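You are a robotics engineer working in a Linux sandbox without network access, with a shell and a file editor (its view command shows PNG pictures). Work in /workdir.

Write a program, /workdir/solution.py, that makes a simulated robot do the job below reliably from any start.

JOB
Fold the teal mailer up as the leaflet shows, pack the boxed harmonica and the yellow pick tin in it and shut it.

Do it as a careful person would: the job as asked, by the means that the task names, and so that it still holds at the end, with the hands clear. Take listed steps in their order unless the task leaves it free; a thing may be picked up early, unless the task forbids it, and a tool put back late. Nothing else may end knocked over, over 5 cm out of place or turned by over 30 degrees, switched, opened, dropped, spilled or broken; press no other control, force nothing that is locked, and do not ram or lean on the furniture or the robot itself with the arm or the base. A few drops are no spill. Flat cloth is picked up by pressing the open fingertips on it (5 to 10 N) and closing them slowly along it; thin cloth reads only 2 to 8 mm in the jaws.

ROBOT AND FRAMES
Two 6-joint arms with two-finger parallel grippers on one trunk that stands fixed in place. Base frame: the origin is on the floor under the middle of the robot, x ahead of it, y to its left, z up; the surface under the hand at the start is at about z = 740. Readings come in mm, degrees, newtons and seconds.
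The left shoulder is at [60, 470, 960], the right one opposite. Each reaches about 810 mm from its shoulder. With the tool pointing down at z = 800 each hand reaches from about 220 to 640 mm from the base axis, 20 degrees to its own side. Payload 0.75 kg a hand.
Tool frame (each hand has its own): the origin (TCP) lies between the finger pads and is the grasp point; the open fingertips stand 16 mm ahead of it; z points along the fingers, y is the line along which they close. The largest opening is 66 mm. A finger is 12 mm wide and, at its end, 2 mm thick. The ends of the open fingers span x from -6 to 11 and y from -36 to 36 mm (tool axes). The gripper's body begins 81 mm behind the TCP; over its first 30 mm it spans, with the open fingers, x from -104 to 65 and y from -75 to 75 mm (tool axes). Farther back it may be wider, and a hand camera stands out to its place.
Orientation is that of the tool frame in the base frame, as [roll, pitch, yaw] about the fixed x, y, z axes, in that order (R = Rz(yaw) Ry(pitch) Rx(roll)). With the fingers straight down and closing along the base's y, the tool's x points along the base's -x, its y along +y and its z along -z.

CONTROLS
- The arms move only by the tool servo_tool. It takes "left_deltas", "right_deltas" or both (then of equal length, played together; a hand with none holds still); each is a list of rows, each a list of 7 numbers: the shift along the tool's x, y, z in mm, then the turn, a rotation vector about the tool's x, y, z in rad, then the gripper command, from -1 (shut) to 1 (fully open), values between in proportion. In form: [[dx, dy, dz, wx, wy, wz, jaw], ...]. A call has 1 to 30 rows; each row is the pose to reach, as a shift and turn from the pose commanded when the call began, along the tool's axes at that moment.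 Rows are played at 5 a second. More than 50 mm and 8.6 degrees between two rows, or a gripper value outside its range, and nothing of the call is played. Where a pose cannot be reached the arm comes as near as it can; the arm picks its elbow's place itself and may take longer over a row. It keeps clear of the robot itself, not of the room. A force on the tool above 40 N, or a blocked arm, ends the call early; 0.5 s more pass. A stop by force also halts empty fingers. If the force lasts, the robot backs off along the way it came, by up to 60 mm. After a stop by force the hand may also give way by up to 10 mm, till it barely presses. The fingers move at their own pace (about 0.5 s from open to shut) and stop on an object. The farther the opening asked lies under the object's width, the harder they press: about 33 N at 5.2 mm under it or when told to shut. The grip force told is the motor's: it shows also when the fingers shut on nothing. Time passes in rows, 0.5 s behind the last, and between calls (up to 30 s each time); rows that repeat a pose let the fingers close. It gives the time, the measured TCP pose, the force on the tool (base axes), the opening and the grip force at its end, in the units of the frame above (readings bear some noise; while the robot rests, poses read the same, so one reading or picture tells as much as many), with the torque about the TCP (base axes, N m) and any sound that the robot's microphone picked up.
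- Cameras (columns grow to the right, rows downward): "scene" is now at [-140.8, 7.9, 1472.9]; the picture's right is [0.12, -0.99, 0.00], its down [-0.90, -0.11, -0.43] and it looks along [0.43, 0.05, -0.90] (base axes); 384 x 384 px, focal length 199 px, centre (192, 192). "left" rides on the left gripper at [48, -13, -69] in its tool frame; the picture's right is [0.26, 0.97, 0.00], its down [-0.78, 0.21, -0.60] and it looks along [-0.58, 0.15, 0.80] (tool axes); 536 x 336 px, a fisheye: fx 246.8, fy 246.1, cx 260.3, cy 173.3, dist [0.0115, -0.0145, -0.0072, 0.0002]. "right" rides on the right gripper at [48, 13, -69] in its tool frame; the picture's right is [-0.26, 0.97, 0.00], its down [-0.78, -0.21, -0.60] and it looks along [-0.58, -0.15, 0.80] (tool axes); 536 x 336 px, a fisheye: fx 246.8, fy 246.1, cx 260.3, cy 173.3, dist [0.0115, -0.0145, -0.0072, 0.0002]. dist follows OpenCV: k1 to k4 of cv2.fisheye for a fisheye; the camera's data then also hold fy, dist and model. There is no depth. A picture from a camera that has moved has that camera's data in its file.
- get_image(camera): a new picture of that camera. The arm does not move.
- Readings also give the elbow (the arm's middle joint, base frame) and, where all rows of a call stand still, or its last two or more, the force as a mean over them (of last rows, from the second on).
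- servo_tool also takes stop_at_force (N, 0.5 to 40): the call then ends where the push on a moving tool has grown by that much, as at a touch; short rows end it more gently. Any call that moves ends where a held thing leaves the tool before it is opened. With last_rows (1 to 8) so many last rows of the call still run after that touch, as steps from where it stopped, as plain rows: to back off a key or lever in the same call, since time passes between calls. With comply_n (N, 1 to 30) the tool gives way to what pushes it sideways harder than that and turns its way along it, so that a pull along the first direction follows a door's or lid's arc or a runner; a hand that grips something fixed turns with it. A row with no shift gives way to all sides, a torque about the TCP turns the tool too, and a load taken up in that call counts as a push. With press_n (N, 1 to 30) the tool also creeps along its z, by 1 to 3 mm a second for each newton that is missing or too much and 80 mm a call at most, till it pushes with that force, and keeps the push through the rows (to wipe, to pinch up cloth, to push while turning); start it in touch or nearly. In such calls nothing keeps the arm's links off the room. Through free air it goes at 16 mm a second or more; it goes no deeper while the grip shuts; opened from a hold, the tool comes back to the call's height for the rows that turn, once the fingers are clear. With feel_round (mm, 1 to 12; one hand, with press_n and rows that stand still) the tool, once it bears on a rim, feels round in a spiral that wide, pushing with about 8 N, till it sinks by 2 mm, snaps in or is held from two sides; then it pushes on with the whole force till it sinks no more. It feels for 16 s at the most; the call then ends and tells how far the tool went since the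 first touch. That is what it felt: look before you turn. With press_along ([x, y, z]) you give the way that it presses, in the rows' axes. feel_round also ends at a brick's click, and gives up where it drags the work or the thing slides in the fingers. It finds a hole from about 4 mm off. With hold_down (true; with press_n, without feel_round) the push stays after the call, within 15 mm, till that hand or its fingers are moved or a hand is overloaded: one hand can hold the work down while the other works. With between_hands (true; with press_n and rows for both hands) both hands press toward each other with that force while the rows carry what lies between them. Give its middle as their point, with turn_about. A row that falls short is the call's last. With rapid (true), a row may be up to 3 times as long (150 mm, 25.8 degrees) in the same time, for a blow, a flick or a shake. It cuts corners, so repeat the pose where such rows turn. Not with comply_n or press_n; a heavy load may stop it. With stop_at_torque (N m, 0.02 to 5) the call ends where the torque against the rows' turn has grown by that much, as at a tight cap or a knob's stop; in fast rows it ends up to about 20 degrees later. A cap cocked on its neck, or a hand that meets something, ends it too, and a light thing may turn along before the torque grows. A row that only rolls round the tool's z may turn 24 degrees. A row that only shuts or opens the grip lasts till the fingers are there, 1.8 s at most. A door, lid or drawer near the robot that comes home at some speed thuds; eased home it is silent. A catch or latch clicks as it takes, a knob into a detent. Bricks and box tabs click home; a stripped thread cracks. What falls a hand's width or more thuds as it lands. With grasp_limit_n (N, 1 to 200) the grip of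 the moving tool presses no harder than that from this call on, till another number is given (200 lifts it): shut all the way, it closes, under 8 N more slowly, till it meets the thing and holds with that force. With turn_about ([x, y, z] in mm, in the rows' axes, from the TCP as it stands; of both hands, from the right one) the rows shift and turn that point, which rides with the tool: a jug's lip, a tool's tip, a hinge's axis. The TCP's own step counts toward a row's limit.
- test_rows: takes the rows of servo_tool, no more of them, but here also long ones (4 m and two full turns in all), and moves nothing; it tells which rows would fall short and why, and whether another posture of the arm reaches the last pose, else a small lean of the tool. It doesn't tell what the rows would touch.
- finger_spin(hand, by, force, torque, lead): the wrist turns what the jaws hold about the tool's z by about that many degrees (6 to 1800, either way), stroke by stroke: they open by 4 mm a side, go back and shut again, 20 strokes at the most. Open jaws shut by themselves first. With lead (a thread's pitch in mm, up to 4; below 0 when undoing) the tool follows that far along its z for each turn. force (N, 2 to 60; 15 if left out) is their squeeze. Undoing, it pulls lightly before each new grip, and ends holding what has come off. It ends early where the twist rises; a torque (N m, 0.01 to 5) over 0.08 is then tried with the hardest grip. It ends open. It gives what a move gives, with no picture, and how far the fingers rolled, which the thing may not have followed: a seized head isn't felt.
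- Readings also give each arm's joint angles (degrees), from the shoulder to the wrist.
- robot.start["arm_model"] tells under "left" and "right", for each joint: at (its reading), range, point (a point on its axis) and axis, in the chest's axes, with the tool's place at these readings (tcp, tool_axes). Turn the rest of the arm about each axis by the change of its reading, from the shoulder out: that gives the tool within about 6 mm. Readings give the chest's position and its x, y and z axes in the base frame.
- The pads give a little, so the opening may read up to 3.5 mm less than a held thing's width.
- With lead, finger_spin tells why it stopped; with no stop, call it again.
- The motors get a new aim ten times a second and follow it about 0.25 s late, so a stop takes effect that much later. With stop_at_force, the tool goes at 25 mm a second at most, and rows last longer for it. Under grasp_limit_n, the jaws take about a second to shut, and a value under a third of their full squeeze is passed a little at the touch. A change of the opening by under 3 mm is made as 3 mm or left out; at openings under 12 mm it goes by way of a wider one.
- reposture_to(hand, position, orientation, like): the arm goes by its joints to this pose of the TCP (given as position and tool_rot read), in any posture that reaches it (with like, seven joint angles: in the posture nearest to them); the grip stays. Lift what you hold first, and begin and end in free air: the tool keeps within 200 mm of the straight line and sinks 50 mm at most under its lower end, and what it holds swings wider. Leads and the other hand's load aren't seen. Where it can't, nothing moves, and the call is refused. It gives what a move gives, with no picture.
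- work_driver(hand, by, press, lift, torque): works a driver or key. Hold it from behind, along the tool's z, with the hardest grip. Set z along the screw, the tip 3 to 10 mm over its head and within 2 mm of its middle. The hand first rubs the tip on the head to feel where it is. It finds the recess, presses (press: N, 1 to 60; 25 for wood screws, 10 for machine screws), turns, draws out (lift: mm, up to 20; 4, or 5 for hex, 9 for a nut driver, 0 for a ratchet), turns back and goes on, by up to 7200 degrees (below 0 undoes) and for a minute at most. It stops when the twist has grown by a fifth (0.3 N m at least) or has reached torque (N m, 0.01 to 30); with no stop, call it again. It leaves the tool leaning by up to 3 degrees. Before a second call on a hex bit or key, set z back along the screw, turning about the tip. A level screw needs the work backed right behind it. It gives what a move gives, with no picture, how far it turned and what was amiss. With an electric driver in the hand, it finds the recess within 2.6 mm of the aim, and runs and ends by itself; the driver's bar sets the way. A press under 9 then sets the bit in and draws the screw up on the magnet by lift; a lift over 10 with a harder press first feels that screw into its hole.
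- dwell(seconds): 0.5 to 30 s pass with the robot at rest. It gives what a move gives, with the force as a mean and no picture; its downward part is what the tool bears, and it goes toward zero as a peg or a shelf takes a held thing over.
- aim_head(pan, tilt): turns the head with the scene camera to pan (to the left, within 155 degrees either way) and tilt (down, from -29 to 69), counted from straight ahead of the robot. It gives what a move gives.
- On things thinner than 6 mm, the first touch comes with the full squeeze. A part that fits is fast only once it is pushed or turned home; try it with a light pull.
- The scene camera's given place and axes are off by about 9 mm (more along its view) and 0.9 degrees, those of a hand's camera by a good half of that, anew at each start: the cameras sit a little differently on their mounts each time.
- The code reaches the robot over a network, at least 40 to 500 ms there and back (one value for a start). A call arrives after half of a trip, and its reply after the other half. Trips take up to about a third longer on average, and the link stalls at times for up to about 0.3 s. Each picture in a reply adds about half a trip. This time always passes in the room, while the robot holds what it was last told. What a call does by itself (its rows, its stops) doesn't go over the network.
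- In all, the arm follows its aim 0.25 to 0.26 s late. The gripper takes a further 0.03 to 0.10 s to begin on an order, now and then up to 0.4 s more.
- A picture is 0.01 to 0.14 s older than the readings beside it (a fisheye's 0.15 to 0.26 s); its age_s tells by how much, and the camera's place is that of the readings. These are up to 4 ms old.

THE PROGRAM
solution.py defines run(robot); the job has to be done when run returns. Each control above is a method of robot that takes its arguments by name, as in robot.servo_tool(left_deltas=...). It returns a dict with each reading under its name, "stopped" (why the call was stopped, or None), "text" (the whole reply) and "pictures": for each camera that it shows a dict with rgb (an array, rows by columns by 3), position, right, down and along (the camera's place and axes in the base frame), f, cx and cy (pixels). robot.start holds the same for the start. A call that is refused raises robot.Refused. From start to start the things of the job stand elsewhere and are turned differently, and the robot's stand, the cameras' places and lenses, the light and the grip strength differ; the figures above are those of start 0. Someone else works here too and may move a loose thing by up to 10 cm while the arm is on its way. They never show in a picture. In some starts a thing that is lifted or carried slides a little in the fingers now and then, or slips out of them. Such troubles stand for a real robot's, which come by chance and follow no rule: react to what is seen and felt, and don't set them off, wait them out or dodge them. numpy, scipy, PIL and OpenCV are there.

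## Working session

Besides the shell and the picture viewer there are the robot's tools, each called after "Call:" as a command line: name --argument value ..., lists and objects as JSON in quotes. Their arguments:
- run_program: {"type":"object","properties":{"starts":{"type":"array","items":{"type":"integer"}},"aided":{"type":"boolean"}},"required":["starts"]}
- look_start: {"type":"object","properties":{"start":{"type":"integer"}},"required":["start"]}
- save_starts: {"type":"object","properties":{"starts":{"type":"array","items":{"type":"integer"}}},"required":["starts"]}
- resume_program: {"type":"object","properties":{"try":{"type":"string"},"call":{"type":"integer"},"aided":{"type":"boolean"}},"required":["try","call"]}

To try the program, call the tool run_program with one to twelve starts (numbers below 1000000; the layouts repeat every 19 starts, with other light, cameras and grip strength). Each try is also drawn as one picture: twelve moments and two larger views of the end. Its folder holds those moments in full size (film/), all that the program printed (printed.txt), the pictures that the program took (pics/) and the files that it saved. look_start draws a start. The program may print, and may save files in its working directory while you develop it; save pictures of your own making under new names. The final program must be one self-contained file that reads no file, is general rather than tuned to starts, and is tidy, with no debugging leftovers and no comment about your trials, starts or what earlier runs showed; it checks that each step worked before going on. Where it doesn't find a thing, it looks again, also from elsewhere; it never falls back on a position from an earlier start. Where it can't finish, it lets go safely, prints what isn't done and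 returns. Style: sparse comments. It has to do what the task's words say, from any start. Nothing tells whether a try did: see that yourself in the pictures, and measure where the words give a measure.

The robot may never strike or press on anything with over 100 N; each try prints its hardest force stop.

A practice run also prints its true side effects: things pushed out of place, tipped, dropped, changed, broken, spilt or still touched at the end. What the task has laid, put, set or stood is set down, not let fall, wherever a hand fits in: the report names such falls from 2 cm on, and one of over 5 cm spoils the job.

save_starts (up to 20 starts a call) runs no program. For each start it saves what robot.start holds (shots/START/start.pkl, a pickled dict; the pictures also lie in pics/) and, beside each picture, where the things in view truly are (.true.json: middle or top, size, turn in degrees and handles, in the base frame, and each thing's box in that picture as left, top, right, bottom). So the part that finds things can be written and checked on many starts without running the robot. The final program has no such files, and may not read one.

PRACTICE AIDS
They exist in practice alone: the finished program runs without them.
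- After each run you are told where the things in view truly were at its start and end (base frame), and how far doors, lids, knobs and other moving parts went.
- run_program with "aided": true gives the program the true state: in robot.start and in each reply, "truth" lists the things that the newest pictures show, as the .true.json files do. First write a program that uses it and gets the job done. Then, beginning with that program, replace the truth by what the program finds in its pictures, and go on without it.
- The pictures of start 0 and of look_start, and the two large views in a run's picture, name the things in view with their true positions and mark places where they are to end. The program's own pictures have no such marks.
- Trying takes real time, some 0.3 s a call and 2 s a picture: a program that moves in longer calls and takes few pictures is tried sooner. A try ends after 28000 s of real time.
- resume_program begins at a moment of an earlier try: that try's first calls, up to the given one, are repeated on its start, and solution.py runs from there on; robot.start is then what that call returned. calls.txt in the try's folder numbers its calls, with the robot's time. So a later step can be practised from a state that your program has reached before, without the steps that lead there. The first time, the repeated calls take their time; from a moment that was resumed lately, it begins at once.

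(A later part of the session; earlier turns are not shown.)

```bash
cd /workdir && wc -l dev/p1.py dev/p2.py dev/p3.py && cat dev/p1.py
```

```text
  367 dev/p1.py
  509 dev/p2.py
  644 dev/p3.py
 1520 total
"""Folds the teal mailer, packs the harmonica and the pick tin in it and shuts it.

Lengths are in mm and angles in degrees. The mailer's frame lies in the middle of its base, with x toward the lid.
"""
import math
import re
from collections import namedtuple
from contextlib import suppress

import cv2
import numpy as np
from scipy.ndimage import map_coordinates
from scipy.optimize import least_squares
from scipy.spatial.transform import Rotation

X, Y, Z = np.eye(3)
SIDE = {'left': 1, 'right': -1}
TABLE = 740.0
OPEN, SHUT = 66.0, 0.0


class Trouble(Exception):
    """A move did not work out."""


# Geometry

def sin(deg):
    return math.sin(math.radians(deg))


def cos(deg):
    return math.cos(math.radians(deg))


def norm(v):
    return np.linalg.norm(v, axis=-1)


def rodr(v):
    return cv2.Rodrigues(np.asarray(v, float))[0]


def rot(axis, deg):
    return rodr(np.asarray(axis, float) / norm(axis) * math.radians(deg))


def rpy(angles):
    return Rotation.from_euler('xyz', angles, degrees=True).as_matrix()


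def rotvec(R):
    return Rotation.from_matrix(R).as_rotvec()


def angle(Ra, Rb):
    return math.degrees(norm(rotvec(Ra.T @ Rb)))


def yawed(degrees):
    return Rotation.from_rotvec(np.outer(degrees, Z), degrees=True).as_matrix()


def tool(spin):
    return rot(Z, spin) @ np.diag([-1.0, 1.0, -1.0])


def lean(out, ahead, spin):
    """The left tool's axes: spun about its length, its top leant toward the lid and then to its own side."""
    return rot(X, -out) @ rot(Y, ahead) @ tool(spin)


class Pose(namedtuple('Pose', 'p R gap push', defaults=(OPEN, np.zeros(3)))):
    """The point between the fingertips, the tool's axes, the opening and the force put on the work."""

    def but(self, **changes):
        return self._replace(**changes)

    def moved(self, shift):
        return self._replace(p=self.p + shift)

    def back(self, distance):
        return self.moved(-distance * self.R[:, 2])

    def toward(self, other, steps):
        turn = rotvec(self.R.T @ other.R)
        return [Pose(self.p + t * (other.p - self.p), self.R @ rodr(t * turn), self.gap + t * (other.gap - self.gap),
                     self.push + t * (other.push - self.push)) for t in np.arange(1, steps + 1) / steps]


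# The arms

TIP = np.array([3.6, 0, 15.7])
WRIST_AXES = np.array([[0, 0, 1.0], [0, 1, 0], [-1, 0, 0]])
LOW, HIGH = np.array([-170, -100, 22, -171, 4, -172]), np.array([170, 68, 176, 171, 123, 172])
STIFFNESS = np.array([1.3, 3.5, 4.4, .75, 2.0, .2])
SLACK = np.array([[.32, .85, .45, .14, .11, .22], [.32, .5, .55, .25, .11, .3]])


def shoulder(side):
    return np.array([60, 470 * side, 960.0])


def forward(side, q):
    """The TCP, its axes, the elbow and the wrist."""
    upper = rot(Z, -side * q[0]) @ rot(Y, q[1])
    lower = upper @ rot(Y, q[2] - 90)
    elbow = shoulder(side) + upper @ [59.55, 0, 300]
    wrist = elbow + 300 * lower[:, 0]
    R = lower @ rot(X, -side * q[3]) @ rot(Y, q[4]) @ rot(X, -side * q[5]) @ WRIST_AXES
    return wrist + 199.7 * R[:, 2], R, elbow, wrist


def inverse(side, p, R):
    w = p - 199.7 * R[:, 2] - shoulder(side)
    upper, crook = math.hypot(59.55, 300), math.atan2(59.55, 300)
    bend = (w @ w - upper ** 2 - 300 ** 2) / (2 * upper * 300)
    if abs(bend) > 1:
        return None
    bend = math.acos(bend)
    lift = math.atan2(norm(w[:2]), w[2]) - math.atan2(300 * math.sin(bend), upper + 300 * math.cos(bend))
    yaw, q1, q2 = np.degrees([math.atan2(w[1], w[0]), lift - crook, bend + crook])
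    M = (rot(Z, yaw) @ rot(Y, q1 + q2 - 90)).T @ R @ WRIST_AXES.T
    q3, q4, q5 = np.degrees([math.atan2(M[1, 0], -M[2, 0]), math.acos(np.clip(M[0, 0], -1, 1)),
                             math.atan2(M[0, 1], M[0, 2])])
    return np.array([-side * yaw, q1, q2, -side * q3, q4, -side * q5])


def hand_parts(gap):
    """Corners of the hand's convex parts, in the tool's axes from between the fingertips."""
    def block(xs, ys, zs):
        return [(x, y, -z) for x in xs for y in ys for z in zs]
    parts = [block((-19, 14), (-75, 75), (96, 122)), block((-108, -24), (-23, 23), (113, 171)),
             block((32, 62), (-26, 26), (80, 108)), block((-31, 26), (-33, 33), (122, 330))]
    finger = [((-5, 5), (0, 2), 0), ((-20, 13), (4, 20), 40), ((-24, 16), (5, 36), 52),
              ((-26, 17), (7, 42), 75), ((-28, 18), (8, 44), 97)]
    for side in (1, -1):
        cuts = [block(xs, [side * (gap / 2 + y) for y in ys], [z]) for xs, ys, z in finger]
        parts += [p + q for p, q in zip(cuts, cuts[1:])]
    return np.array(parts, float)


def camera_of(pic):
    return np.array(pic['position'], float), np.array([pic['right'], pic['down'], pic['along']], float).T


def nominal_mount(side):
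    right, along = np.array([.256 * side, .9667, 0]), np.array([-.5768, .1528 * side, .8025])
    right /= norm(right)
    along -= right * (along @ right)
    along /= norm(along)
    return np.array([48, -13 * side, -69.]), np.array([right, np.cross(along, right), along]).T


class Arm:
    """One arm, with the offsets of its joints and a model of their softness and friction."""

    def __init__(self, name, start):
        self.name, self.side = name, SIDE[name]
        self.offsets, self.shift = np.zeros(6), np.zeros(3)
        p, angles = np.array(start[name + '_position'], float), np.array(start[name + '_tool_rot'])
        c, C = camera_of(start['pictures'][name])
        self.told_mount = (c - p) @ rpy(angles), rpy(angles).T @ C
        self.mount = nominal_mount(self.side)
        self.read(start)
        self.aim, self.way, self.slack, self.unsure = self.q, np.ones(6), SLACK.copy(), False
        self.wish = self.q + self.give(self.q, 0 * Z)
        self.command = Pose(forward(self.side, self.wish)[0], rpy(90 * np.round(angles / 90)))
        self.goal = self.pose()

    def read(self, reply):
        q = inverse(self.side, np.array(reply[self.name + '_position']), rpy(reply[self.name + '_tool_rot']))
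        self.q = np.delete(reply[self.name + '_joint angles'], 2) if q is None else q
        self.width = reply[self.name + '_grip_width']

    def pose(self, q=None):
        p, R = forward(self.side, (self.q if q is None else q) + self.offsets)[:2]
        return Pose(p + self.shift + R @ TIP, R, self.width)

    def camera(self, q):
        w = self.pose(q)
        return w.p + w.R @ (self.mount[0] - TIP), w.R @ self.mount[1]

    def error(self):
        return self.pose().p - self.goal.p

    def joints(self, w):
        q = inverse(self.side, w.p - w.R @ TIP - self.shift, w.R)
        if q is not None and ((LOW < q - self.offsets) & (q - self.offsets < HIGH)).all():
            return q - self.offsets
        return None

    def ease(self, *poses):
        """How many degrees the joints keep from their limits over these poses."""
        Q = [self.joints(w) for w in poses]
        if any(q is None for q in Q):
            return -99
        return min(np.minimum(q - LOW, (HIGH - q) * [1, 3, 1, 1, 1, 1]).min() for q in Q)

    def carry(self, q, p, gap):
        """Keeps the wrist joints of q and brings the fingertips as near to p as the arm can."""
        for _ in range(3):
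            now = self.pose(q).p
            J = np.array([self.pose(q + e).p - now for e in np.eye(6)[:3]])
            q = np.clip(q + np.r_[np.linalg.solve(J @ J.T + .3 * np.eye(3), J @ (p - now)), 0, 0, 0], LOW, HIGH)
        return q, self.pose(q).but(gap=gap)

    def give(self, q, push):
        """How far the soft joints yield to the arm's weight and to a push on the work."""
        def work(q):
            p, R, elbow, wrist = forward(self.side, q)
            return 3 * p[2] + 4.5 * wrist[2] + 4 * elbow[2] + push @ (p + R @ TIP)
        return (np.array([work(q + .01 * e) for e in np.eye(6)]) - work(q)) / math.radians(10) / STIFFNESS

    def order(self, q, gap):
        return Pose(*forward(self.side, q)[:2], gap)

    def friction(self):
        return np.where(self.way > 0, self.slack[1], -self.slack[0])

    def lead(self, q, w):
        """The command that brings the joints to q against their give and friction."""
        self.aim, self.goal = q, w
        wish = q + self.give(q, w.push)
        moves = abs(wish - self.wish) > .03
        self.way = np.where(moves, np.sign(wish - self.wish), self.way)
        self.wish = np.where(moves, wish, self.wish)
        return self.order(wish + self.friction(), w.gap)

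    def relax(self):
        """After a stop the robot commands each arm to just bear its own weight."""
        q = self.q + self.give(self.q, 0 * Z) + (self.slack[1] - self.slack[0]) / 2
        self.command, self.unsure = self.order(q, self.command.gap), True

    def learn(self, gain):
        """Adapts the friction, or after a stop the command itself, to where the arm came to rest in free air."""
        if self.unsure or norm(self.error()) > 7:
            self.command = self.order(self.wish + self.friction() + self.q - self.aim, self.command.gap)
            self.unsure = False
            return
        k = (self.way > 0).astype(int), np.arange(6)
        lag = np.clip((self.aim - self.q) * self.way, -.6, .6)
        self.slack[k] = np.clip(self.slack[k] + gain * lag, SLACK[k] - .4, SLACK[k] + .5)


def spaced(last, rows):
    """Fills in rows wherever a step is longer than the robot takes."""
    filled = []
    for row in rows:
        n = math.ceil(max(max(norm(w.p - u.p) / 46, angle(u.R, w.R) / 8.2, 1) for u, w in zip(last, row)))
        filled += zip(*[u.toward(w, n) for u, w in zip(last, row)])
        last = row
    return filled


class Bot:
    """Both arms, and what is known of the mailer and of the hold on it."""

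    def __init__(self, robot):
        self.robot = robot
        self.arms = self.left, self.right = [Arm(name, robot.start) for name in SIDE]
        self.box, self.loose, self.first_view = None, {}, None
        self.holder, self.held, self.anchor = None, None, None
        self.clicks = 0

    def other(self, a):
        return self.right if a is self.left else self.left

    def call(self, name, **options):
        try:
            return getattr(self.robot, name)(**options)
        except self.robot.Refused as why:
            for a in self.arms:
                a.relax()
            raise Trouble(str(why))

    def play(self, paths, **options):
        """paths: for each arm, rows of joint angles with the pose that they stand for."""
        rows = list(zip(*[[a.lead(q, w) for q, w in path] for a, path in paths.items()]))
        while rows:
            rows = spaced([a.command for a in paths], rows)
            for a, column in zip(paths, zip(*rows[:30])):
                u, a.command = a.command, column[-1]
                options[a.name + '_deltas'] = [
                    np.r_[(w.p - u.p) @ u.R, rotvec(u.R.T @ w.R), np.clip(w.gap / 33 - 1, -1, 1)].tolist()
                    for w in column]
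            reply = self.call('servo_tool', **options)
            self.clicks += reply['text'].count('click')
            for a in self.arms:
                a.read(reply)
            stop = reply['stopped']
            if not stop:
                rows = rows[30:]
                continue
            for a in self.arms:
                a.relax()
            row = re.search(r'row (\d+)', stop)
            # Card that slides off a finger counts as a lost grip; the jaws' opening tells a real one.
            if not row or 'left the tool' not in stop:
                raise Trouble(stop)
            rows = rows[max(1, int(row[1]) - 1):]

    def swing(self, targets, hold=1):
        """Moves through free air: the fingertips on a straight line, the wrist joint by joint."""
        ends = {a: a.joints(w) for a, w in targets.items()}
        if any(q is None for q in ends.values()):
            raise Trouble('a pose is out of reach')
        n = math.ceil(max(max(norm(w.p - a.goal.p) / 30, abs(ends[a] - a.aim)[3:].sum() / 7, 1)
                          for a, w in targets.items()))
        paths = {}
        for a, w in targets.items():
            line = zip(np.linspace(a.aim, ends[a], n + 1), np.linspace(a.pose(a.aim).p, w.p, n + 1))
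            path = [a.carry(q, p, w.gap) for q, p in line]
            paths[a] = path[1:] + path[-1:] * hold
        self.play(paths)
        if hold:
            for a in targets:
                a.learn(.25)

    def follow(self, routes, step=25, turn=5, hold=0, **options):
        """routes: for each arm, an equal number of poses to pass on straight lines."""
        last, poses = [a.goal for a in routes], []
        for legs in zip(*routes.values()):
            n = max(max(norm(w.p - u.p) / step, angle(u.R, w.R) / turn, norm(w.push - u.push) / 4, 1)
                    for u, w in zip(last, legs))
            poses += zip(*[u.toward(w, math.ceil(n - 1e-6)) for u, w in zip(last, legs)])
            last = legs
        paths = {a: [(a.joints(w), w) for w in column] for a, column in zip(routes, zip(*poses))}
        if any(q is None for path in paths.values() for q, _ in path):
            raise Trouble('a path is out of reach')
        self.play({a: path + path[-1:] * hold for a, path in paths.items()}, **options)

    def go(self, a, *route, **options):
        self.follow({a: route}, **options)

    def settle(self, a, within=1.6):
        for _ in range(3):
            if norm(a.error()) < within:
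                break
            a.learn(.5)
            a.way = np.where(abs(a.aim - a.q) > .12, np.sign(a.aim - a.q), a.way)
            self.play({a: [(a.aim, a.goal)]})

    def reach(self, a, w, within=2, **options):
        self.go(a, w, hold=1, **options)
        self.settle(a, within)

    def insist(self, a):
        """Pushes on as hard as it takes to bring the fingertips to their goal."""
        way = a.goal.push / norm(a.goal.push)
        soft = (a.pose(a.aim + a.give(a.aim, way) - a.give(a.aim, 0 * Z)).p - a.pose(a.aim).p) @ way
        for _ in range(3):
            more = np.clip(-.8 * a.error() @ way / soft, -1, 2.5)
            self.go(a, a.goal.but(push=a.goal.push + more * way), hold=6)

    def picture(self, a):
        """A picture of the hand's camera, with the joint angles at which it was taken."""
        pic = self.call('get_image', camera=a.name)['pictures'][a.name]
        c, C = camera_of(pic)
        R = Rotation.from_matrix(C @ a.told_mount[1].T).as_matrix()
        q = inverse(a.side, c - R @ a.told_mount[0], R)
        return dict(pic, q=a.q if q is None else q)

    def view(self, a=None):
        """The view of a hand's camera, or else of the head's."""
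        pic = self.picture(a) if a else self.call('get_image', camera='scene')['pictures']['scene']
        return View(pic, *(a.camera(pic['q']) if a else camera_of(pic)), [arm.pose() for arm in self.arms])
```

```bash
cd /workdir && cat dev/p2.py
```

```text
# The mailer

CARD = 1.5


def mirrored(half):
    return half + [(x, -y) for x, y in half[::-1]]


def cut_panels():
    """For each panel: its parent, a point of its crease, the way from there into it, and its outline on the blank."""
    panels = {
        'base': (None, None, None, mirrored([(-53.5, 88.3), (53.5, 88.3)])),
        'front': ('base', (-53.5, 0), (-1, 0),
                  mirrored([(-104.5, 3), (-108, 8.5), (-114.6, 10.5), (-114.6, 84.8), (-53.5, 84.8)])),
        'back': ('base', (53.5, 0), (1, 0), mirrored([(53.5, 84.8), (114.6, 84.8)])),
        'lid': ('back', (114.6, 0), (1, 0), mirrored([(114.6, 77), (218.5, 77)])),
        'tuck': ('lid', (218.5, 0), (1, 0),
                 mirrored([(218.5, 72.3), (253, 72.3), (261, 70.8), (267.4, 66.5), (271.8, 60), (273.3, 52)]))}
    ear = [(57, 84.8), (61, 134), (98, 134), (111.5, 110), (113, 84.8)]
    wing = [(118, 77), (120, 87), (124, 96), (131, 106), (140, 114.5), (150, 121.7), (162, 129), (194, 129),
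            (211.5, 80), (212, 77)]
    for hand, side in SIDE.items():
        for name, parent, crease, line in (
                ('front ear', 'front', 84.8, [(-x, y) for x, y in ear]),
                ('back ear', 'back', 84.8, ear),
                ('outer', 'base', 88.3, [(-55, 88.3), (-55, 149.2), (55, 149.2), (55, 88.3)]),
                ('top', hand + ' outer', 149.2, [(-52, 149.2), (-51.5, 156.3), (51.5, 156.3), (52, 149.2)]),
                ('inner', hand + ' top', 156.3, [(-51.5, 156.3), (-48, 216), (48, 216), (51.5, 156.3)]),
                ('wing', 'lid', 77, wing)):
            panels[f'{hand} {name}'] = parent, (0, side * crease), (0, side), [(x, side * y) for x, y in line]
    return panels


PANELS = cut_panels()
NAMES = list(PANELS)


def family(*names):
    return [n for name in names for n in (name, *family(*(child for child in NAMES if PANELS[child][0] == name)))]


def panel_map():
    labels = np.full((500, 500), -1, np.int16)
    for k, name in enumerate(NAMES):
        corners = (np.array(PANELS[name][3])[:, ::-1] + [250, 170]) * 8
        cv2.fillPoly(labels, [corners.round().astype(np.int32)], k, shift=3)
    return labels


PANEL_MAP = panel_map()


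def panel_at(P):
    i = np.clip(P[..., :2] + [170.5, 250.5], 0, 499).astype(int)
    return PANEL_MAP[i[..., 0], i[..., 1]]


def card_edges():
    """Points along the panels' outlines: panel, place, tangent and whether the card is cut there."""
    rows = []
    for k, name in enumerate(NAMES):
        line = np.array(PANELS[name][3], float)
        if cv2.contourArea(line.astype(np.float32), True) < 0:
            line = line[::-1]
        for p, q in zip(line, np.roll(line, -1, 0)):
            n = round(norm(q - p) / 5)
            rows += [[k, *(p + (q - p) * (i + .5) / n), CARD, *(q - p) / norm(q - p), 0] for i in range(n)]
    rows = np.array(rows)
    P, T = rows[:, 1:4], rows[:, 4:]
    return rows[:, 0].astype(int), P, T, panel_at(P + 1.5 * np.cross(T, Z)) < 0


EDGE_PANEL, EDGE_POINT, EDGE_WAY, EDGE_CUT = card_edges()


def turned(G, P):
    return np.einsum('nij,nj->ni', G, P)


class Box:
    """The mailer's place (x, y, yaw) and the angle of each crease."""

    def __init__(self, at, fold=None):
        self.at = np.array(at, float)
        self.fold = dict(fold or dict.fromkeys(NAMES[1:], 0.0))

    def base(self):
        return rot(Z, self.at[2]), np.array([*self.at[:2], TABLE])

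    def frames(self, fold=None):
        """Turns and shifts that take each panel from the flat blank to its place in the room."""
        fold, frames = {**self.fold, **(fold or {})}, {'base': self.base()}
        for name in NAMES[1:]:
            parent, crease, way, _ = PANELS[name]
            (G, t), H, p = frames[parent], rot([way[1], -way[0], 0], fold[name]), np.array([*crease, CARD])
            frames[name] = G @ H, t + G @ (p - H @ p)
        return [np.array(column) for column in zip(*frames.values())]

    def panel(self, name, fold=None):
        return [column[NAMES.index(name)] for column in self.frames(fold)]

    def upright(self, name, **fold):
        """A frame on the panel's crease whose axes are the mailer's while the panel stands upright."""
        G, t = self.panel(name, fold)
        return G @ rot(Y, 90), t + G @ [*PANELS[name][1], CARD]

    def local(self, p):
        G, t = self.base()
        return (p - t) @ G


# Seeing

def project(pic, P):
    """Pixels of points given in the camera's axes."""
    r = norm(P[..., :2]) + 1e-9
    if 'dist' in pic:
        t = np.arctan2(r, P[..., 2])
        scale = t * np.polyval([*pic['dist'][3::-1], 1], np.minimum(t * t, 2.2)) / r
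    else:
        scale = 1 / np.maximum(P[..., 2], 1)
    return P[..., :2] * scale[..., None] * [pic['f'], pic.get('fy', pic['f'])] + [pic['cx'], pic['cy']]


def fisheye_rays(pic, uv):
    flat = (uv - [pic['cx'], pic['cy']]) / [pic['f'], pic['fy']]
    t = r = norm(flat) + 1e-9
    for _ in range(8):
        t = r / np.polyval([*pic['dist'][3::-1], 1], np.minimum(t * t, 2.2))
    return np.c_[flat * (np.sin(t) / r)[:, None], np.cos(t)]


def sample(image, uv):
    return map_coordinates(image, [uv[..., 1], uv[..., 0]], order=1, mode='nearest')


def normals(pic, c, R, P, tangent, out):
    uv = project(pic, (P - c) @ R)
    t, o = (project(pic, (P + .1 * way - c) @ R) - uv for way in (tangent, out))
    n = np.c_[t[:, 1], -t[:, 0]] / (norm(t)[:, None] + 1e-12)
    return uv, n * np.where((n * o).sum(1) < 0, -1, 1)[:, None]


def depth(G, t, c, D):
    """How many of their own lengths the rays D go from c before they meet card."""
    o, d = np.einsum('ki,kij->kj', c - t, G)[:, None], D @ G
    u = (2 * CARD * (o[..., 2] > CARD) - o[..., 2]) / (d[..., 2] + 1e-9)
    return np.where((u > 0) & (panel_at(o + u[..., None] * d) == np.arange(len(G))[:, None]), u, np.inf).min(0)


SHADE = [4, .2]
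# Points on the card's edges as a camera sees them; outline: with no card behind them.
Edges = namedtuple('Edges', 'panel point uv normal length outline')


class View:
    """A picture with its camera's place, how teal it is, and where no hand hides the room."""

    def __init__(self, pic, c, R, hands=()):
        self.pic, self.c, self.R = pic, c, R
        self.rgb = cv2.GaussianBlur(pic['rgb'].astype(np.float32), (0, 0), .7)
        r, g, b = self.rgb.transpose(2, 0, 1)
        self.chroma, hue = (g + b) / 2 - r, (g - b) / np.maximum(r - b, 1)
        self.teal = self.chroma / (r + g + b + 40)
        self.warm = np.float32((r - b > .06 * (r + g + b + 30)) & (hue < .95))
        self.hue = np.where(self.warm, np.maximum(hue, -.1), .45)
        self.light = cv2.blur(self.rgb.max(2), (3, 3))
        hidden = np.zeros(self.teal.shape, np.uint8)
        for w in hands:
            for part in hand_parts(w.gap) @ w.R.T + w.p:
                P = np.concatenate([part * k + part[:, None] * (1 - k) for k in (.25, .5)]).reshape(-1, 3)
                if ((P - c) @ R[:, 2]).min() > 5:
                    cv2.fillConvexPoly(hidden, cv2.convexHull(self.pixels(P).astype(np.int32)), 1)
        self.known = (1 - cv2.dilate(hidden, np.ones((9, 9)))).astype(np.float32) * (self.light > 14)
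        self.known[[0, -1]] = self.known[:, [0, -1]] = 0
        vote = np.clip((self.teal - .08) / .05, -1.0 * (self.light > 35), 1)
        self.vote = cv2.GaussianBlur(vote * self.known, (0, 0), 2)

    def pixels(self, P, slip=np.zeros(6)):
        return project(self.pic, (P - self.c - slip[:3]) @ (rodr(slip[3:] / 200) @ self.R))

    def expect(self, G, t, slip=np.zeros(6)):
        Gk, tk = G[EDGE_PANEL], t[EDGE_PANEL]
        P = EDGE_POINT + np.outer(np.sign(((self.c - tk) * Gk[..., 2]).sum(1) - CARD), CARD * Z)
        D, T = turned(Gk, P) + tk - self.c, turned(Gk, EDGE_WAY)
        out, far = np.cross(T, Gk[..., 2]), norm(D)
        across = np.cross(T, D)
        pixel = across * (np.sign((across * out).sum(1)) * far / self.pic['f'] / (norm(across) + 1e-9))[:, None]
        brown = -(D * out).sum(1) * 2 * CARD * self.pic['f'] / far ** 2 > 1.5
        shown = (depth(G, t, self.c, D - .7 * out) > 1 - 1 / far) & np.isfinite(depth(G, t, self.c, D - 5 * pixel))
        beyond = np.minimum(depth(G, t, self.c, D + .8 * pixel + .7 * out), depth(G, t, self.c, D + 4 * pixel))
        in_sight = (D @ self.R[:, 2] > .4 * far) & (D[:, 0] + self.c[0] > 170)
        k = shown & in_sight & (np.isinf(beyond) | EDGE_CUT & (beyond > 1 + 8 / far * ~brown))
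        uv = self.pixels(self.c + D[k], slip)
        n = self.pixels(self.c + D[k] + pixel[k], slip) - uv
        return Edges(EDGE_PANEL[k], P[k], uv, n / norm(n)[:, None], (norm(across) / far ** 2)[k] * 5 * self.pic['f'],
                     np.isinf(beyond[k]))

    def match(self, edges, reach):
        """For each edge point: how far along its normal the picture has an edge, whether it has, and whether it must."""
        steps = np.arange(-reach - 3, reach + 3.1, .5)
        line = edges.uv[:, None] + edges.normal[:, None] * steps[:, None]
        teal, chroma, known = (sample(image, line) for image in (self.teal, self.chroma, self.known))

        def by(values, shift):
            return values[:, 6 + shift:len(steps) - 6 + shift]
        inside, outside = by(teal, -5), np.minimum(by(teal, 2), by(teal, 4))
        fall = by(chroma, -2) - by(chroma, 2)
        ends = (outside < np.minimum(inside - .1, .1)) * fall / 3
        shades = ~edges.outline[:, None] * abs(fall) / (SHADE[0] + SHADE[1] * abs(by(chroma, 0)))
        strength = np.maximum(ends, shades) * (inside > .1) * (by(known, 0) > .5)
        best = (strength * (1 - .6 * (steps[6:-6] / reach) ** 2)).argmax(1)
        known = known[:, abs(steps + 1.25) < 1.5].min(1) > .5
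        found = known & (strength.max(1) > 1)
        lit = sample(self.light, edges.uv - 3 * edges.normal) > 35
        return steps[6:-6][best], found, found | known & lit

    def covers(self, G, t):
        """How well the card, so placed, agrees with the teal area."""
        uv = np.mgrid[4:self.teal.shape[1]:8, 4:self.teal.shape[0]:8].reshape(2, -1).T
        return sample(self.vote, uv) @ np.isfinite(depth(G, t, self.c, fisheye_rays(self.pic, uv) @ self.R.T))


def among(panels, names):
    return np.isin(panels, [NAMES.index(name) for name in names])


def slide(box, views, skip, far):
    """Tries the mailer at many places round its own and keeps the one at which its outline fits best."""
    G, t = box.frames()
    n = min(round(far / 4), 18)
    steps, yaws = np.linspace(-far, far, 2 * n + 1), np.linspace(-.35 * far, .35 * far, 2 * math.ceil(.55 * n) + 1)
    grid = np.stack(np.meshgrid(steps, steps, yaws), -1).reshape(-1, 3)
    score = -.05 * norm(grid)
    for v in views:
        e = v.expect(G, t)
        use = np.flatnonzero(e.outline & ~among(e.panel, skip))[::2 + n // 8]
        Q = (turned(G[e.panel], e.point) + t[e.panel] - t[0])[use]
        uv = v.pixels(Q @ yawed(grid[:, 2]).transpose(0, 2, 1) + t[0] + grid[:, None] * [1, 1, 0])
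        score += (sample(v.vote, uv - 5 * e.normal[use]) - sample(v.vote, uv + 5 * e.normal[use])).sum(1)
    box.at = box.at + grid[score.argmax()]


W = [.04, .2, .1, .05, 4]


def sweep(box, views, name, skip, angles):
    """Tries a panel at many angles and keeps the one at which edges and teal area fit best."""
    def score(deg):
        total, (G, t) = -W[0] * abs(deg - box.fold[name]), box.frames({name: deg})
        for v in views:
            e = v.expect(G, t)
            off, found, told = v.match(e, W[4])
            gain = np.where(found, W[1] * (1 - abs(off) / 8), -np.where(e.outline, W[2], W[3]) * told)
            total += v.covers(G, t) + (gain * e.length) @ ~among(e.panel, skip)
        return total
    box.fold[name] = max(angles, key=score)


def refine(box, views, spreads, reaches, skip=()):
    """Fits place, angles and small slips of the cameras to the edges; gives the outline's points found and sought."""
    x = prior = np.r_[box.at, list(box.fold.values()), np.zeros(6 * len(views))]
    spread = np.r_[15, 15, 10, [spreads.get(name, .7) for name in box.fold], np.ones(6 * len(views))]

    def unpack(x):
        return Box(x[:3], dict(zip(box.fold, x[3:]))), x[3 + len(box.fold):].reshape(-1, 6)

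    def moved(x):
        guess, slips = unpack(x)
        G, t = guess.frames()
        return np.concatenate([((v.pixels(turned(G[e.panel], e.point) + t[e.panel], slip) - e.uv) * e.normal).sum(1)
                               for v, slip, e in zip(views, slips, edges)])
    for reach in reaches:
        guess, slips = unpack(x)
        edges = [v.expect(*guess.frames(), slip) for v, slip in zip(views, slips)]
        off, found, told = np.hstack([v.match(e, reach) for v, e in zip(views, edges)])
        panel, outline = np.hstack([(e.panel, e.outline) for e in edges])
        weight = found * ~among(panel, skip) * (.2 + .3 * outline)
        J, step = np.array([moved(x + .1 * e) for e in np.eye(len(x))]).T * 10, 0 * x
        for _ in range(6):
            Jw = J.T * weight / (1 + ((J @ step - off) * 3 / reach) ** 2)
            step = np.linalg.solve(Jw @ J + np.diag(spread ** -2.), Jw @ off + (prior - x) / spread ** 2)
        x = x + step
    box.at = x[:3]
    box.fold.update({name: deg for name, deg in unpack(x)[0].fold.items() if name in spreads})
    return outline @ (found * (abs(J @ step - off) < 1.8)), outline @ told


def fit_box(box, views, loose, changed, far):
    """loose: the range of each crease that is free to move; changed: those whose angle may be anywhere in it."""
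    changed = [name for name in NAMES if name in changed]
    if far:
        slide(box, views, family(*changed), far)
        refine(box, views, {}, (9, 6), family(*changed))
    for i, name in enumerate(changed):
        sweep(box, views, name, family(*changed[i + 1:]), np.arange(*loose[name], 3.))
    return refine(box, views, {name: 10 if name in changed else 3 for name in loose}, (6, 4, 3))


def see(b, arms, *changed, far=16):
    """Brings the mailer's place and the angles of its loose panels up to date."""
    views = [b.view(a) for a in arms]
    for names, far in ((changed, far), (changed, 48), (b.loose, 48), (changed, 125), (b.loose, 125)):
        box = Box(b.box.at, b.box.fold)
        found, sought = fit_box(box, views, b.loose, names, far)
        seen(b, box, views, names, far, found, sought)  #D
        if found > max(30, .72 * sought):
            b.box = box
            return views
    raise Trouble('the mailer does not look as it should')


def oblong(length, width):
    half = [(x, width / 2, 0, 1) for x in np.linspace(-.42, .42, 7) * length]
    half += [(length / 2, y, 1, 0) for y in np.linspace(-.3, .3, 4) * width]
    return np.r_[half, -np.array(half)]


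def disc(radius):
    return np.array([[radius * cos(t), radius * sin(t), cos(t), sin(t)] for t in range(0, 360, 18)])


# rim: points with their normals; tint: how hue and brightness tell the thing from the wood round it.
Thing = namedtuple('Thing', 'name rim height width yaws tint')
HARMONICA = Thing('harmonica', oblong(108, 34), 21, 34, range(0, 180, 15), (-4, 0))
TIN = Thing('pick tin', disc(25), 16, 50, [0], (8, 2))


def locate(thing, view, low, high, floor=TABLE):
    """Where between the corners low and high the thing's outline stands out best: a score and (x, y, yaw)."""
    like = thing.tint[0] * view.hue + thing.tint[1] * np.log(view.rgb[..., 0] + 20)

    def best(xs, ys, yaws, inset, sharpness):
        grid = np.stack(np.meshgrid(xs, ys, yaws), -1).reshape(-1, 3)
        turn = yawed(grid[:, 2]).transpose(0, 2, 1)[:, :2]
        P, n = thing.rim[:, :2] @ turn + grid[:, None] * [1, 1, 0], thing.rim[:, 2:] @ turn
        P[..., 2] = floor + thing.height * (((view.c - P) * n).sum(2) < 0)
        inner, outer = view.pixels(P - inset * n), view.pixels(P + inset * n)
        known = sample(view.known, inner) * sample(view.known, outer)
        rise = np.clip(sample(like, inner) - sample(like, outer), -1, 1) * sample(view.warm, inner)
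        weight = np.maximum(known.sum(1), .8 * len(thing.rim))
        mean = (known * rise).sum(1) / weight
        score = mean - .5 * np.sqrt((known * (rise - mean[:, None]) ** 2).sum(1) / weight)
        return score.max(), np.average(grid, 0, np.exp((score - score.max()) * sharpness))
    at = best(np.arange(low[0], high[0], 6), np.arange(low[1], high[1], 6), thing.yaws, 7, 1e4)[1]
    for step, inset in ((1.5, 3.5), (.7, 2.5)):
        at = best(*(at[:, None] + np.outer([1, 1, 1.6], np.arange(-5, 6) * step)), inset, 100)[1]
    return best(*at[:, None], 5, 1)[0], at


# Measuring the arms against the flat blank

# Stretches of the blank's left half whose edges stand clear.
OUTLINE = [[(-114.7, 12), (-114.7, 84)], [(-113, 87), (-111.5, 110), (-98, 134), (-61, 134)], [(-55, 137), (-55, 148)],
           [(-51.5, 152), (-48, 216), (-38, 216)], [(-18, 216), (18, 216)], [(38, 216), (48, 216), (51.5, 152)],
           [(55, 148), (55, 137)], [(61, 134), (98, 134), (111.5, 110), (112.5, 94)],
           [(124, 96), (131, 106), (140, 114.5), (150, 121.7), (162, 129), (194, 129), (211.5, 80)],
           [(222, 72.3), (253, 72.3), (261, 70.8), (267.4, 66.5), (271.8, 60), (273.3, 52), (273.3, 0)]]
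# Where each hand looks from: place over the table, slant of the fingers and spin.
OUTLOOKS = [((-40, 170, 190), (0, 0), -50), ((10, 110, 110), (.1, -.25), -130), ((20, 30, 120), (.3, -.7), -170),
            ((0, 40, 130), (.2, -.6), 0), ((-60, 60, 110), (-.35, -.35), 10), ((60, 170, 100), (-.2, .15), -70),
            ((-30, -10, 110), (0, -.4), -90)]


def finger_edges():
    """Points on the outlines of the open fingers, with tangents and outward ways."""
    rows = []
    for s in (1, -1):
        rows += [([-1.23 - .365 * k, s * (33 + .102 * k), 15.7 - k], [-.365, s * .102, -1], -X)
                 for k in np.linspace(2, 50, 17)]
        rows += [([8.5 + .204 * k, s * (35.25 + .426 * k), 15.7 - k], [.204, s * .426, -1], X)
                 for k in np.linspace(2, 30, 15)]
        rows += [([k, s * 33, 15.7], X, Z) for k in np.linspace(.7, 6.6, 8)]
    return np.array(rows).transpose(1, 0, 2)


def fit_mount(a, pics):
    """Where the camera sits on the hand, from the fingers' outlines."""
    (c, R), pic, (P, T, O) = nominal_mount(a.side), pics[0], finger_edges()
    light = np.mean([p['rgb'].max(2).astype(np.float32) for p in pics], 0)
    coarse, fine = np.log(cv2.GaussianBlur(light, (0, 0), 1) + 20), cv2.GaussianBlur(light, (0, 0), .7)
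    n = normals(pic, c, R, P, T, O)[1][::2]
    grid = np.mgrid[-14:15, -14:15, -14:15].reshape(3, -1).T
    uv = project(pic, (P[::2] - c - grid[:, None]) @ R)
    score = np.clip(sample(coarse, uv + 2.5 * n) - sample(coarse, uv - 2.5 * n), -.3, .5).mean(1)
    x = np.r_[grid[score.argmax()], 0., 0, 0]

    def mount(x):
        return c + x[:3], rodr(x[3:] / 400) @ R

    def misses(x):
        c, R = mount(x)
        return np.r_[((project(pic, (P - c) @ R) - edge) * n).sum(1) * found, x * [.05, .05, .05, .2, .2, .2]]
    for reach in (6, 3, 2):
        uv, n = normals(pic, *mount(x), P, T, O)
        steps = np.arange(-reach - 1, reach + 1.01, .2)
        values = sample(fine, uv[:, None] + n[:, None] * steps[:, None])
        rise = values[:, 10:] - values[:, :-10]
        k = rise.argmax(1)
        found, edge = (rise.max(1) > 12) & (k > 0) & (k < rise.shape[1] - 1), uv + n * steps[5:-5][k][:, None]
        x = least_squares(misses, x, loss='cauchy', f_scale=.5).x
    note('mount', a.name, np.mean(found & (abs(misses(x)[:len(P)]) < 1)).round(2), x[:3].round(1))  #D
    return mount(x)


def match_blank(view, yaws, cell=4):
    """The place (x, y, yaw) at which the flat blank covers most teal and least wood."""
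    xs, ys = np.arange(-100, 860, cell), np.arange(-480, 480, cell)
    P = np.stack([*np.meshgrid(xs, ys, indexing='ij'), np.full((len(xs), len(ys)), TABLE + 2)], -1)
    ahead = (P - view.c) @ view.R[:, 2] > .3 * norm(P - view.c)
    teal = sample(view.teal * view.known, view.pixels(P)) * ahead
    votes = (1.0 * (teal > .06) - (teal < -.06)).astype(np.float32)
    shape, n, tries = np.array(mirrored(sum(OUTLINE, []))), 310 // cell, []
    for yaw in yaws:
        mask = np.zeros((2 * n + 1, 2 * n + 1), np.uint8)
        corners = (shape @ rot(Z, yaw)[:2, :2].T / cell + n)[:, ::-1] * 16
        cv2.fillPoly(mask, [corners.round().astype(np.int32)], 1, shift=4)
        kernel = (2.0 * mask - cv2.dilate(mask, np.ones((17, 17)))).astype(np.float32)
        score = cv2.filter2D(votes, -1, kernel, borderType=cv2.BORDER_CONSTANT) / abs(kernel).sum()
        i, j = np.unravel_index(score.argmax(), score.shape)
        tries.append((score[i, j], xs[i], ys[j], yaw))
    return np.array(max(tries)[1:], float)


def blank_outline():
    rows = []
    for line in map(np.array, OUTLINE):
        for p, q in zip(line, line[1:]):
            n, (tx, ty) = max(1, int(norm(q - p) / 4)), (q - p) / norm(q - p)
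            for x, y in p + np.outer((np.arange(n) + .5) / n, q - p):
                rows += [([x, y, 2 * CARD], [tx, ty, 0]), ([x, -y, 2 * CARD], [-tx, ty, 0])]
    P, T = np.array(rows).transpose(1, 0, 2)
    return P, T, np.cross(Z, T)


def trace_blank(view, box):
    """Points of the blank's outline with the pixels and normals at which the picture shows them."""
    (G, t), (P, T, O) = box.base(), blank_outline()
    c, R = (view.c - t) @ G, G.T @ view.R

    def misses(x):
        return ((project(view.pic, (Q[found] - c - x[:3]) @ (rodr(x[3:] / 300) @ R)) - edge[found]) * n[found]).sum(1)
    for reach in (30, 20, 12, 8, 5, 4, 3):
        Q = P - np.outer(((c - P) * O).sum(1) > 0, CARD * Z)
        uv, n = normals(view.pic, c, R, Q, T, O)
        steps = np.arange(-reach - 3, reach + 3.01, .25)
        teal = sample(view.teal * view.known, uv[:, None] + n[:, None] * steps[:, None])
        drop = (teal[:, 8:-16] - teal[:, 16:-8]) * ((teal[:, :-24] > .05) & (teal[:, 24:] < -.05))
        found, edge = drop.max(1) > .04, uv + n * steps[12:-12][drop.argmax(1)][:, None]
        if found.sum() < 20:
            return [], [], []
        x = least_squares(lambda x: np.r_[misses(x), .1 * x], np.zeros(6), loss='soft_l1',
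                          f_scale=max(reach / 8, .5)).x
        good = abs(misses(x)) < 1.2
        c, R = c + x[:3], rodr(x[3:] / 300) @ R
    return Q[found][good], edge[found][good], n[found][good]


def outlook(a, near, place, slant, spin):
    way = np.array([slant[0], a.side * slant[1], -1])
    tilt = rot(np.cross(-Z, way), math.degrees(math.atan(norm(slant)))) if any(slant) else np.eye(3)
    p = np.array([np.clip(near[0] + 30, 340, 370), .5 * near[1], TABLE]) + np.multiply(place, [1, a.side, 1])
    poses = [Pose(p + a.side * out * Y, tilt @ tool(a.side * spin)) for out in range(0, 200, 5)]
    return next((w for w in poses if a.joints(w) is not None), poses[0])


def calibrate(b):
    """Finds the blank, and from each hand's pictures of it the offsets of that arm's joints."""
    b.first_view = b.view()
    near, traces = match_blank(b.first_view, range(-180, 180, 3)), []
    for a in b.arms:
        o, pics = b.other(a), []
        b.swing({o: Pose(np.array([350, o.side * 320, 980.]), tool(-o.side * 50))}, hold=0)
        for spot in OUTLOOKS:
            b.swing({a: outlook(a, near, *spot)}, hold=2)
            pics.append(b.picture(a))
        a.mount = fit_mount(a, pics)
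        for pic in pics:
            view = View(pic, *a.camera(pic['q']))
            Q, uv, n = trace_blank(view, Box(match_blank(view, near[2] + np.arange(-12, 13, 3))))
            if len(Q) > 80:
                traces.append((a, pic, Q, uv, n))
    if min(sum(trace[0] is a for trace in traces) for a in b.arms) < 4:
        raise Trouble('the hands do not see enough of the blank')

    def misses(x):
        (G, t), parts = Box(x[:3]).base(), [.5 * x[3:]]
        for a, own in zip(b.arms, x[3:].reshape(2, 9)):
            a.offsets, a.shift = own[:6], own[6:]
        for a, pic, Q, uv, n in traces:
            c, R = a.camera(pic['q'])
            parts.append(((project(pic, (Q @ G.T + t - c) @ R) - uv) * n).sum(1))
        return parts
    x = np.r_[near, np.zeros(18)]
    for loss in ('linear', 'soft_l1'):
        x = least_squares(lambda x: np.concatenate(misses(x)), x, loss=loss).x
    worst = max(np.median(abs(part)) for part in misses(x)[1:])
    note('cal', len(traces), round(worst, 2), near, x.round(1))  #D
    # A blank that was moved between the pictures leaves misses or offsets that no arm has.
    sound = worst < 1.5 and abs(x[3:].reshape(2, 9)[:, 6:]).max() < 15
    misses(x * sound)
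    for a in b.arms:
        a.goal = a.pose(a.aim)
    if not sound:
        raise Trouble('the pictures of the blank disagree')
    b.box = Box(x[:3])
```

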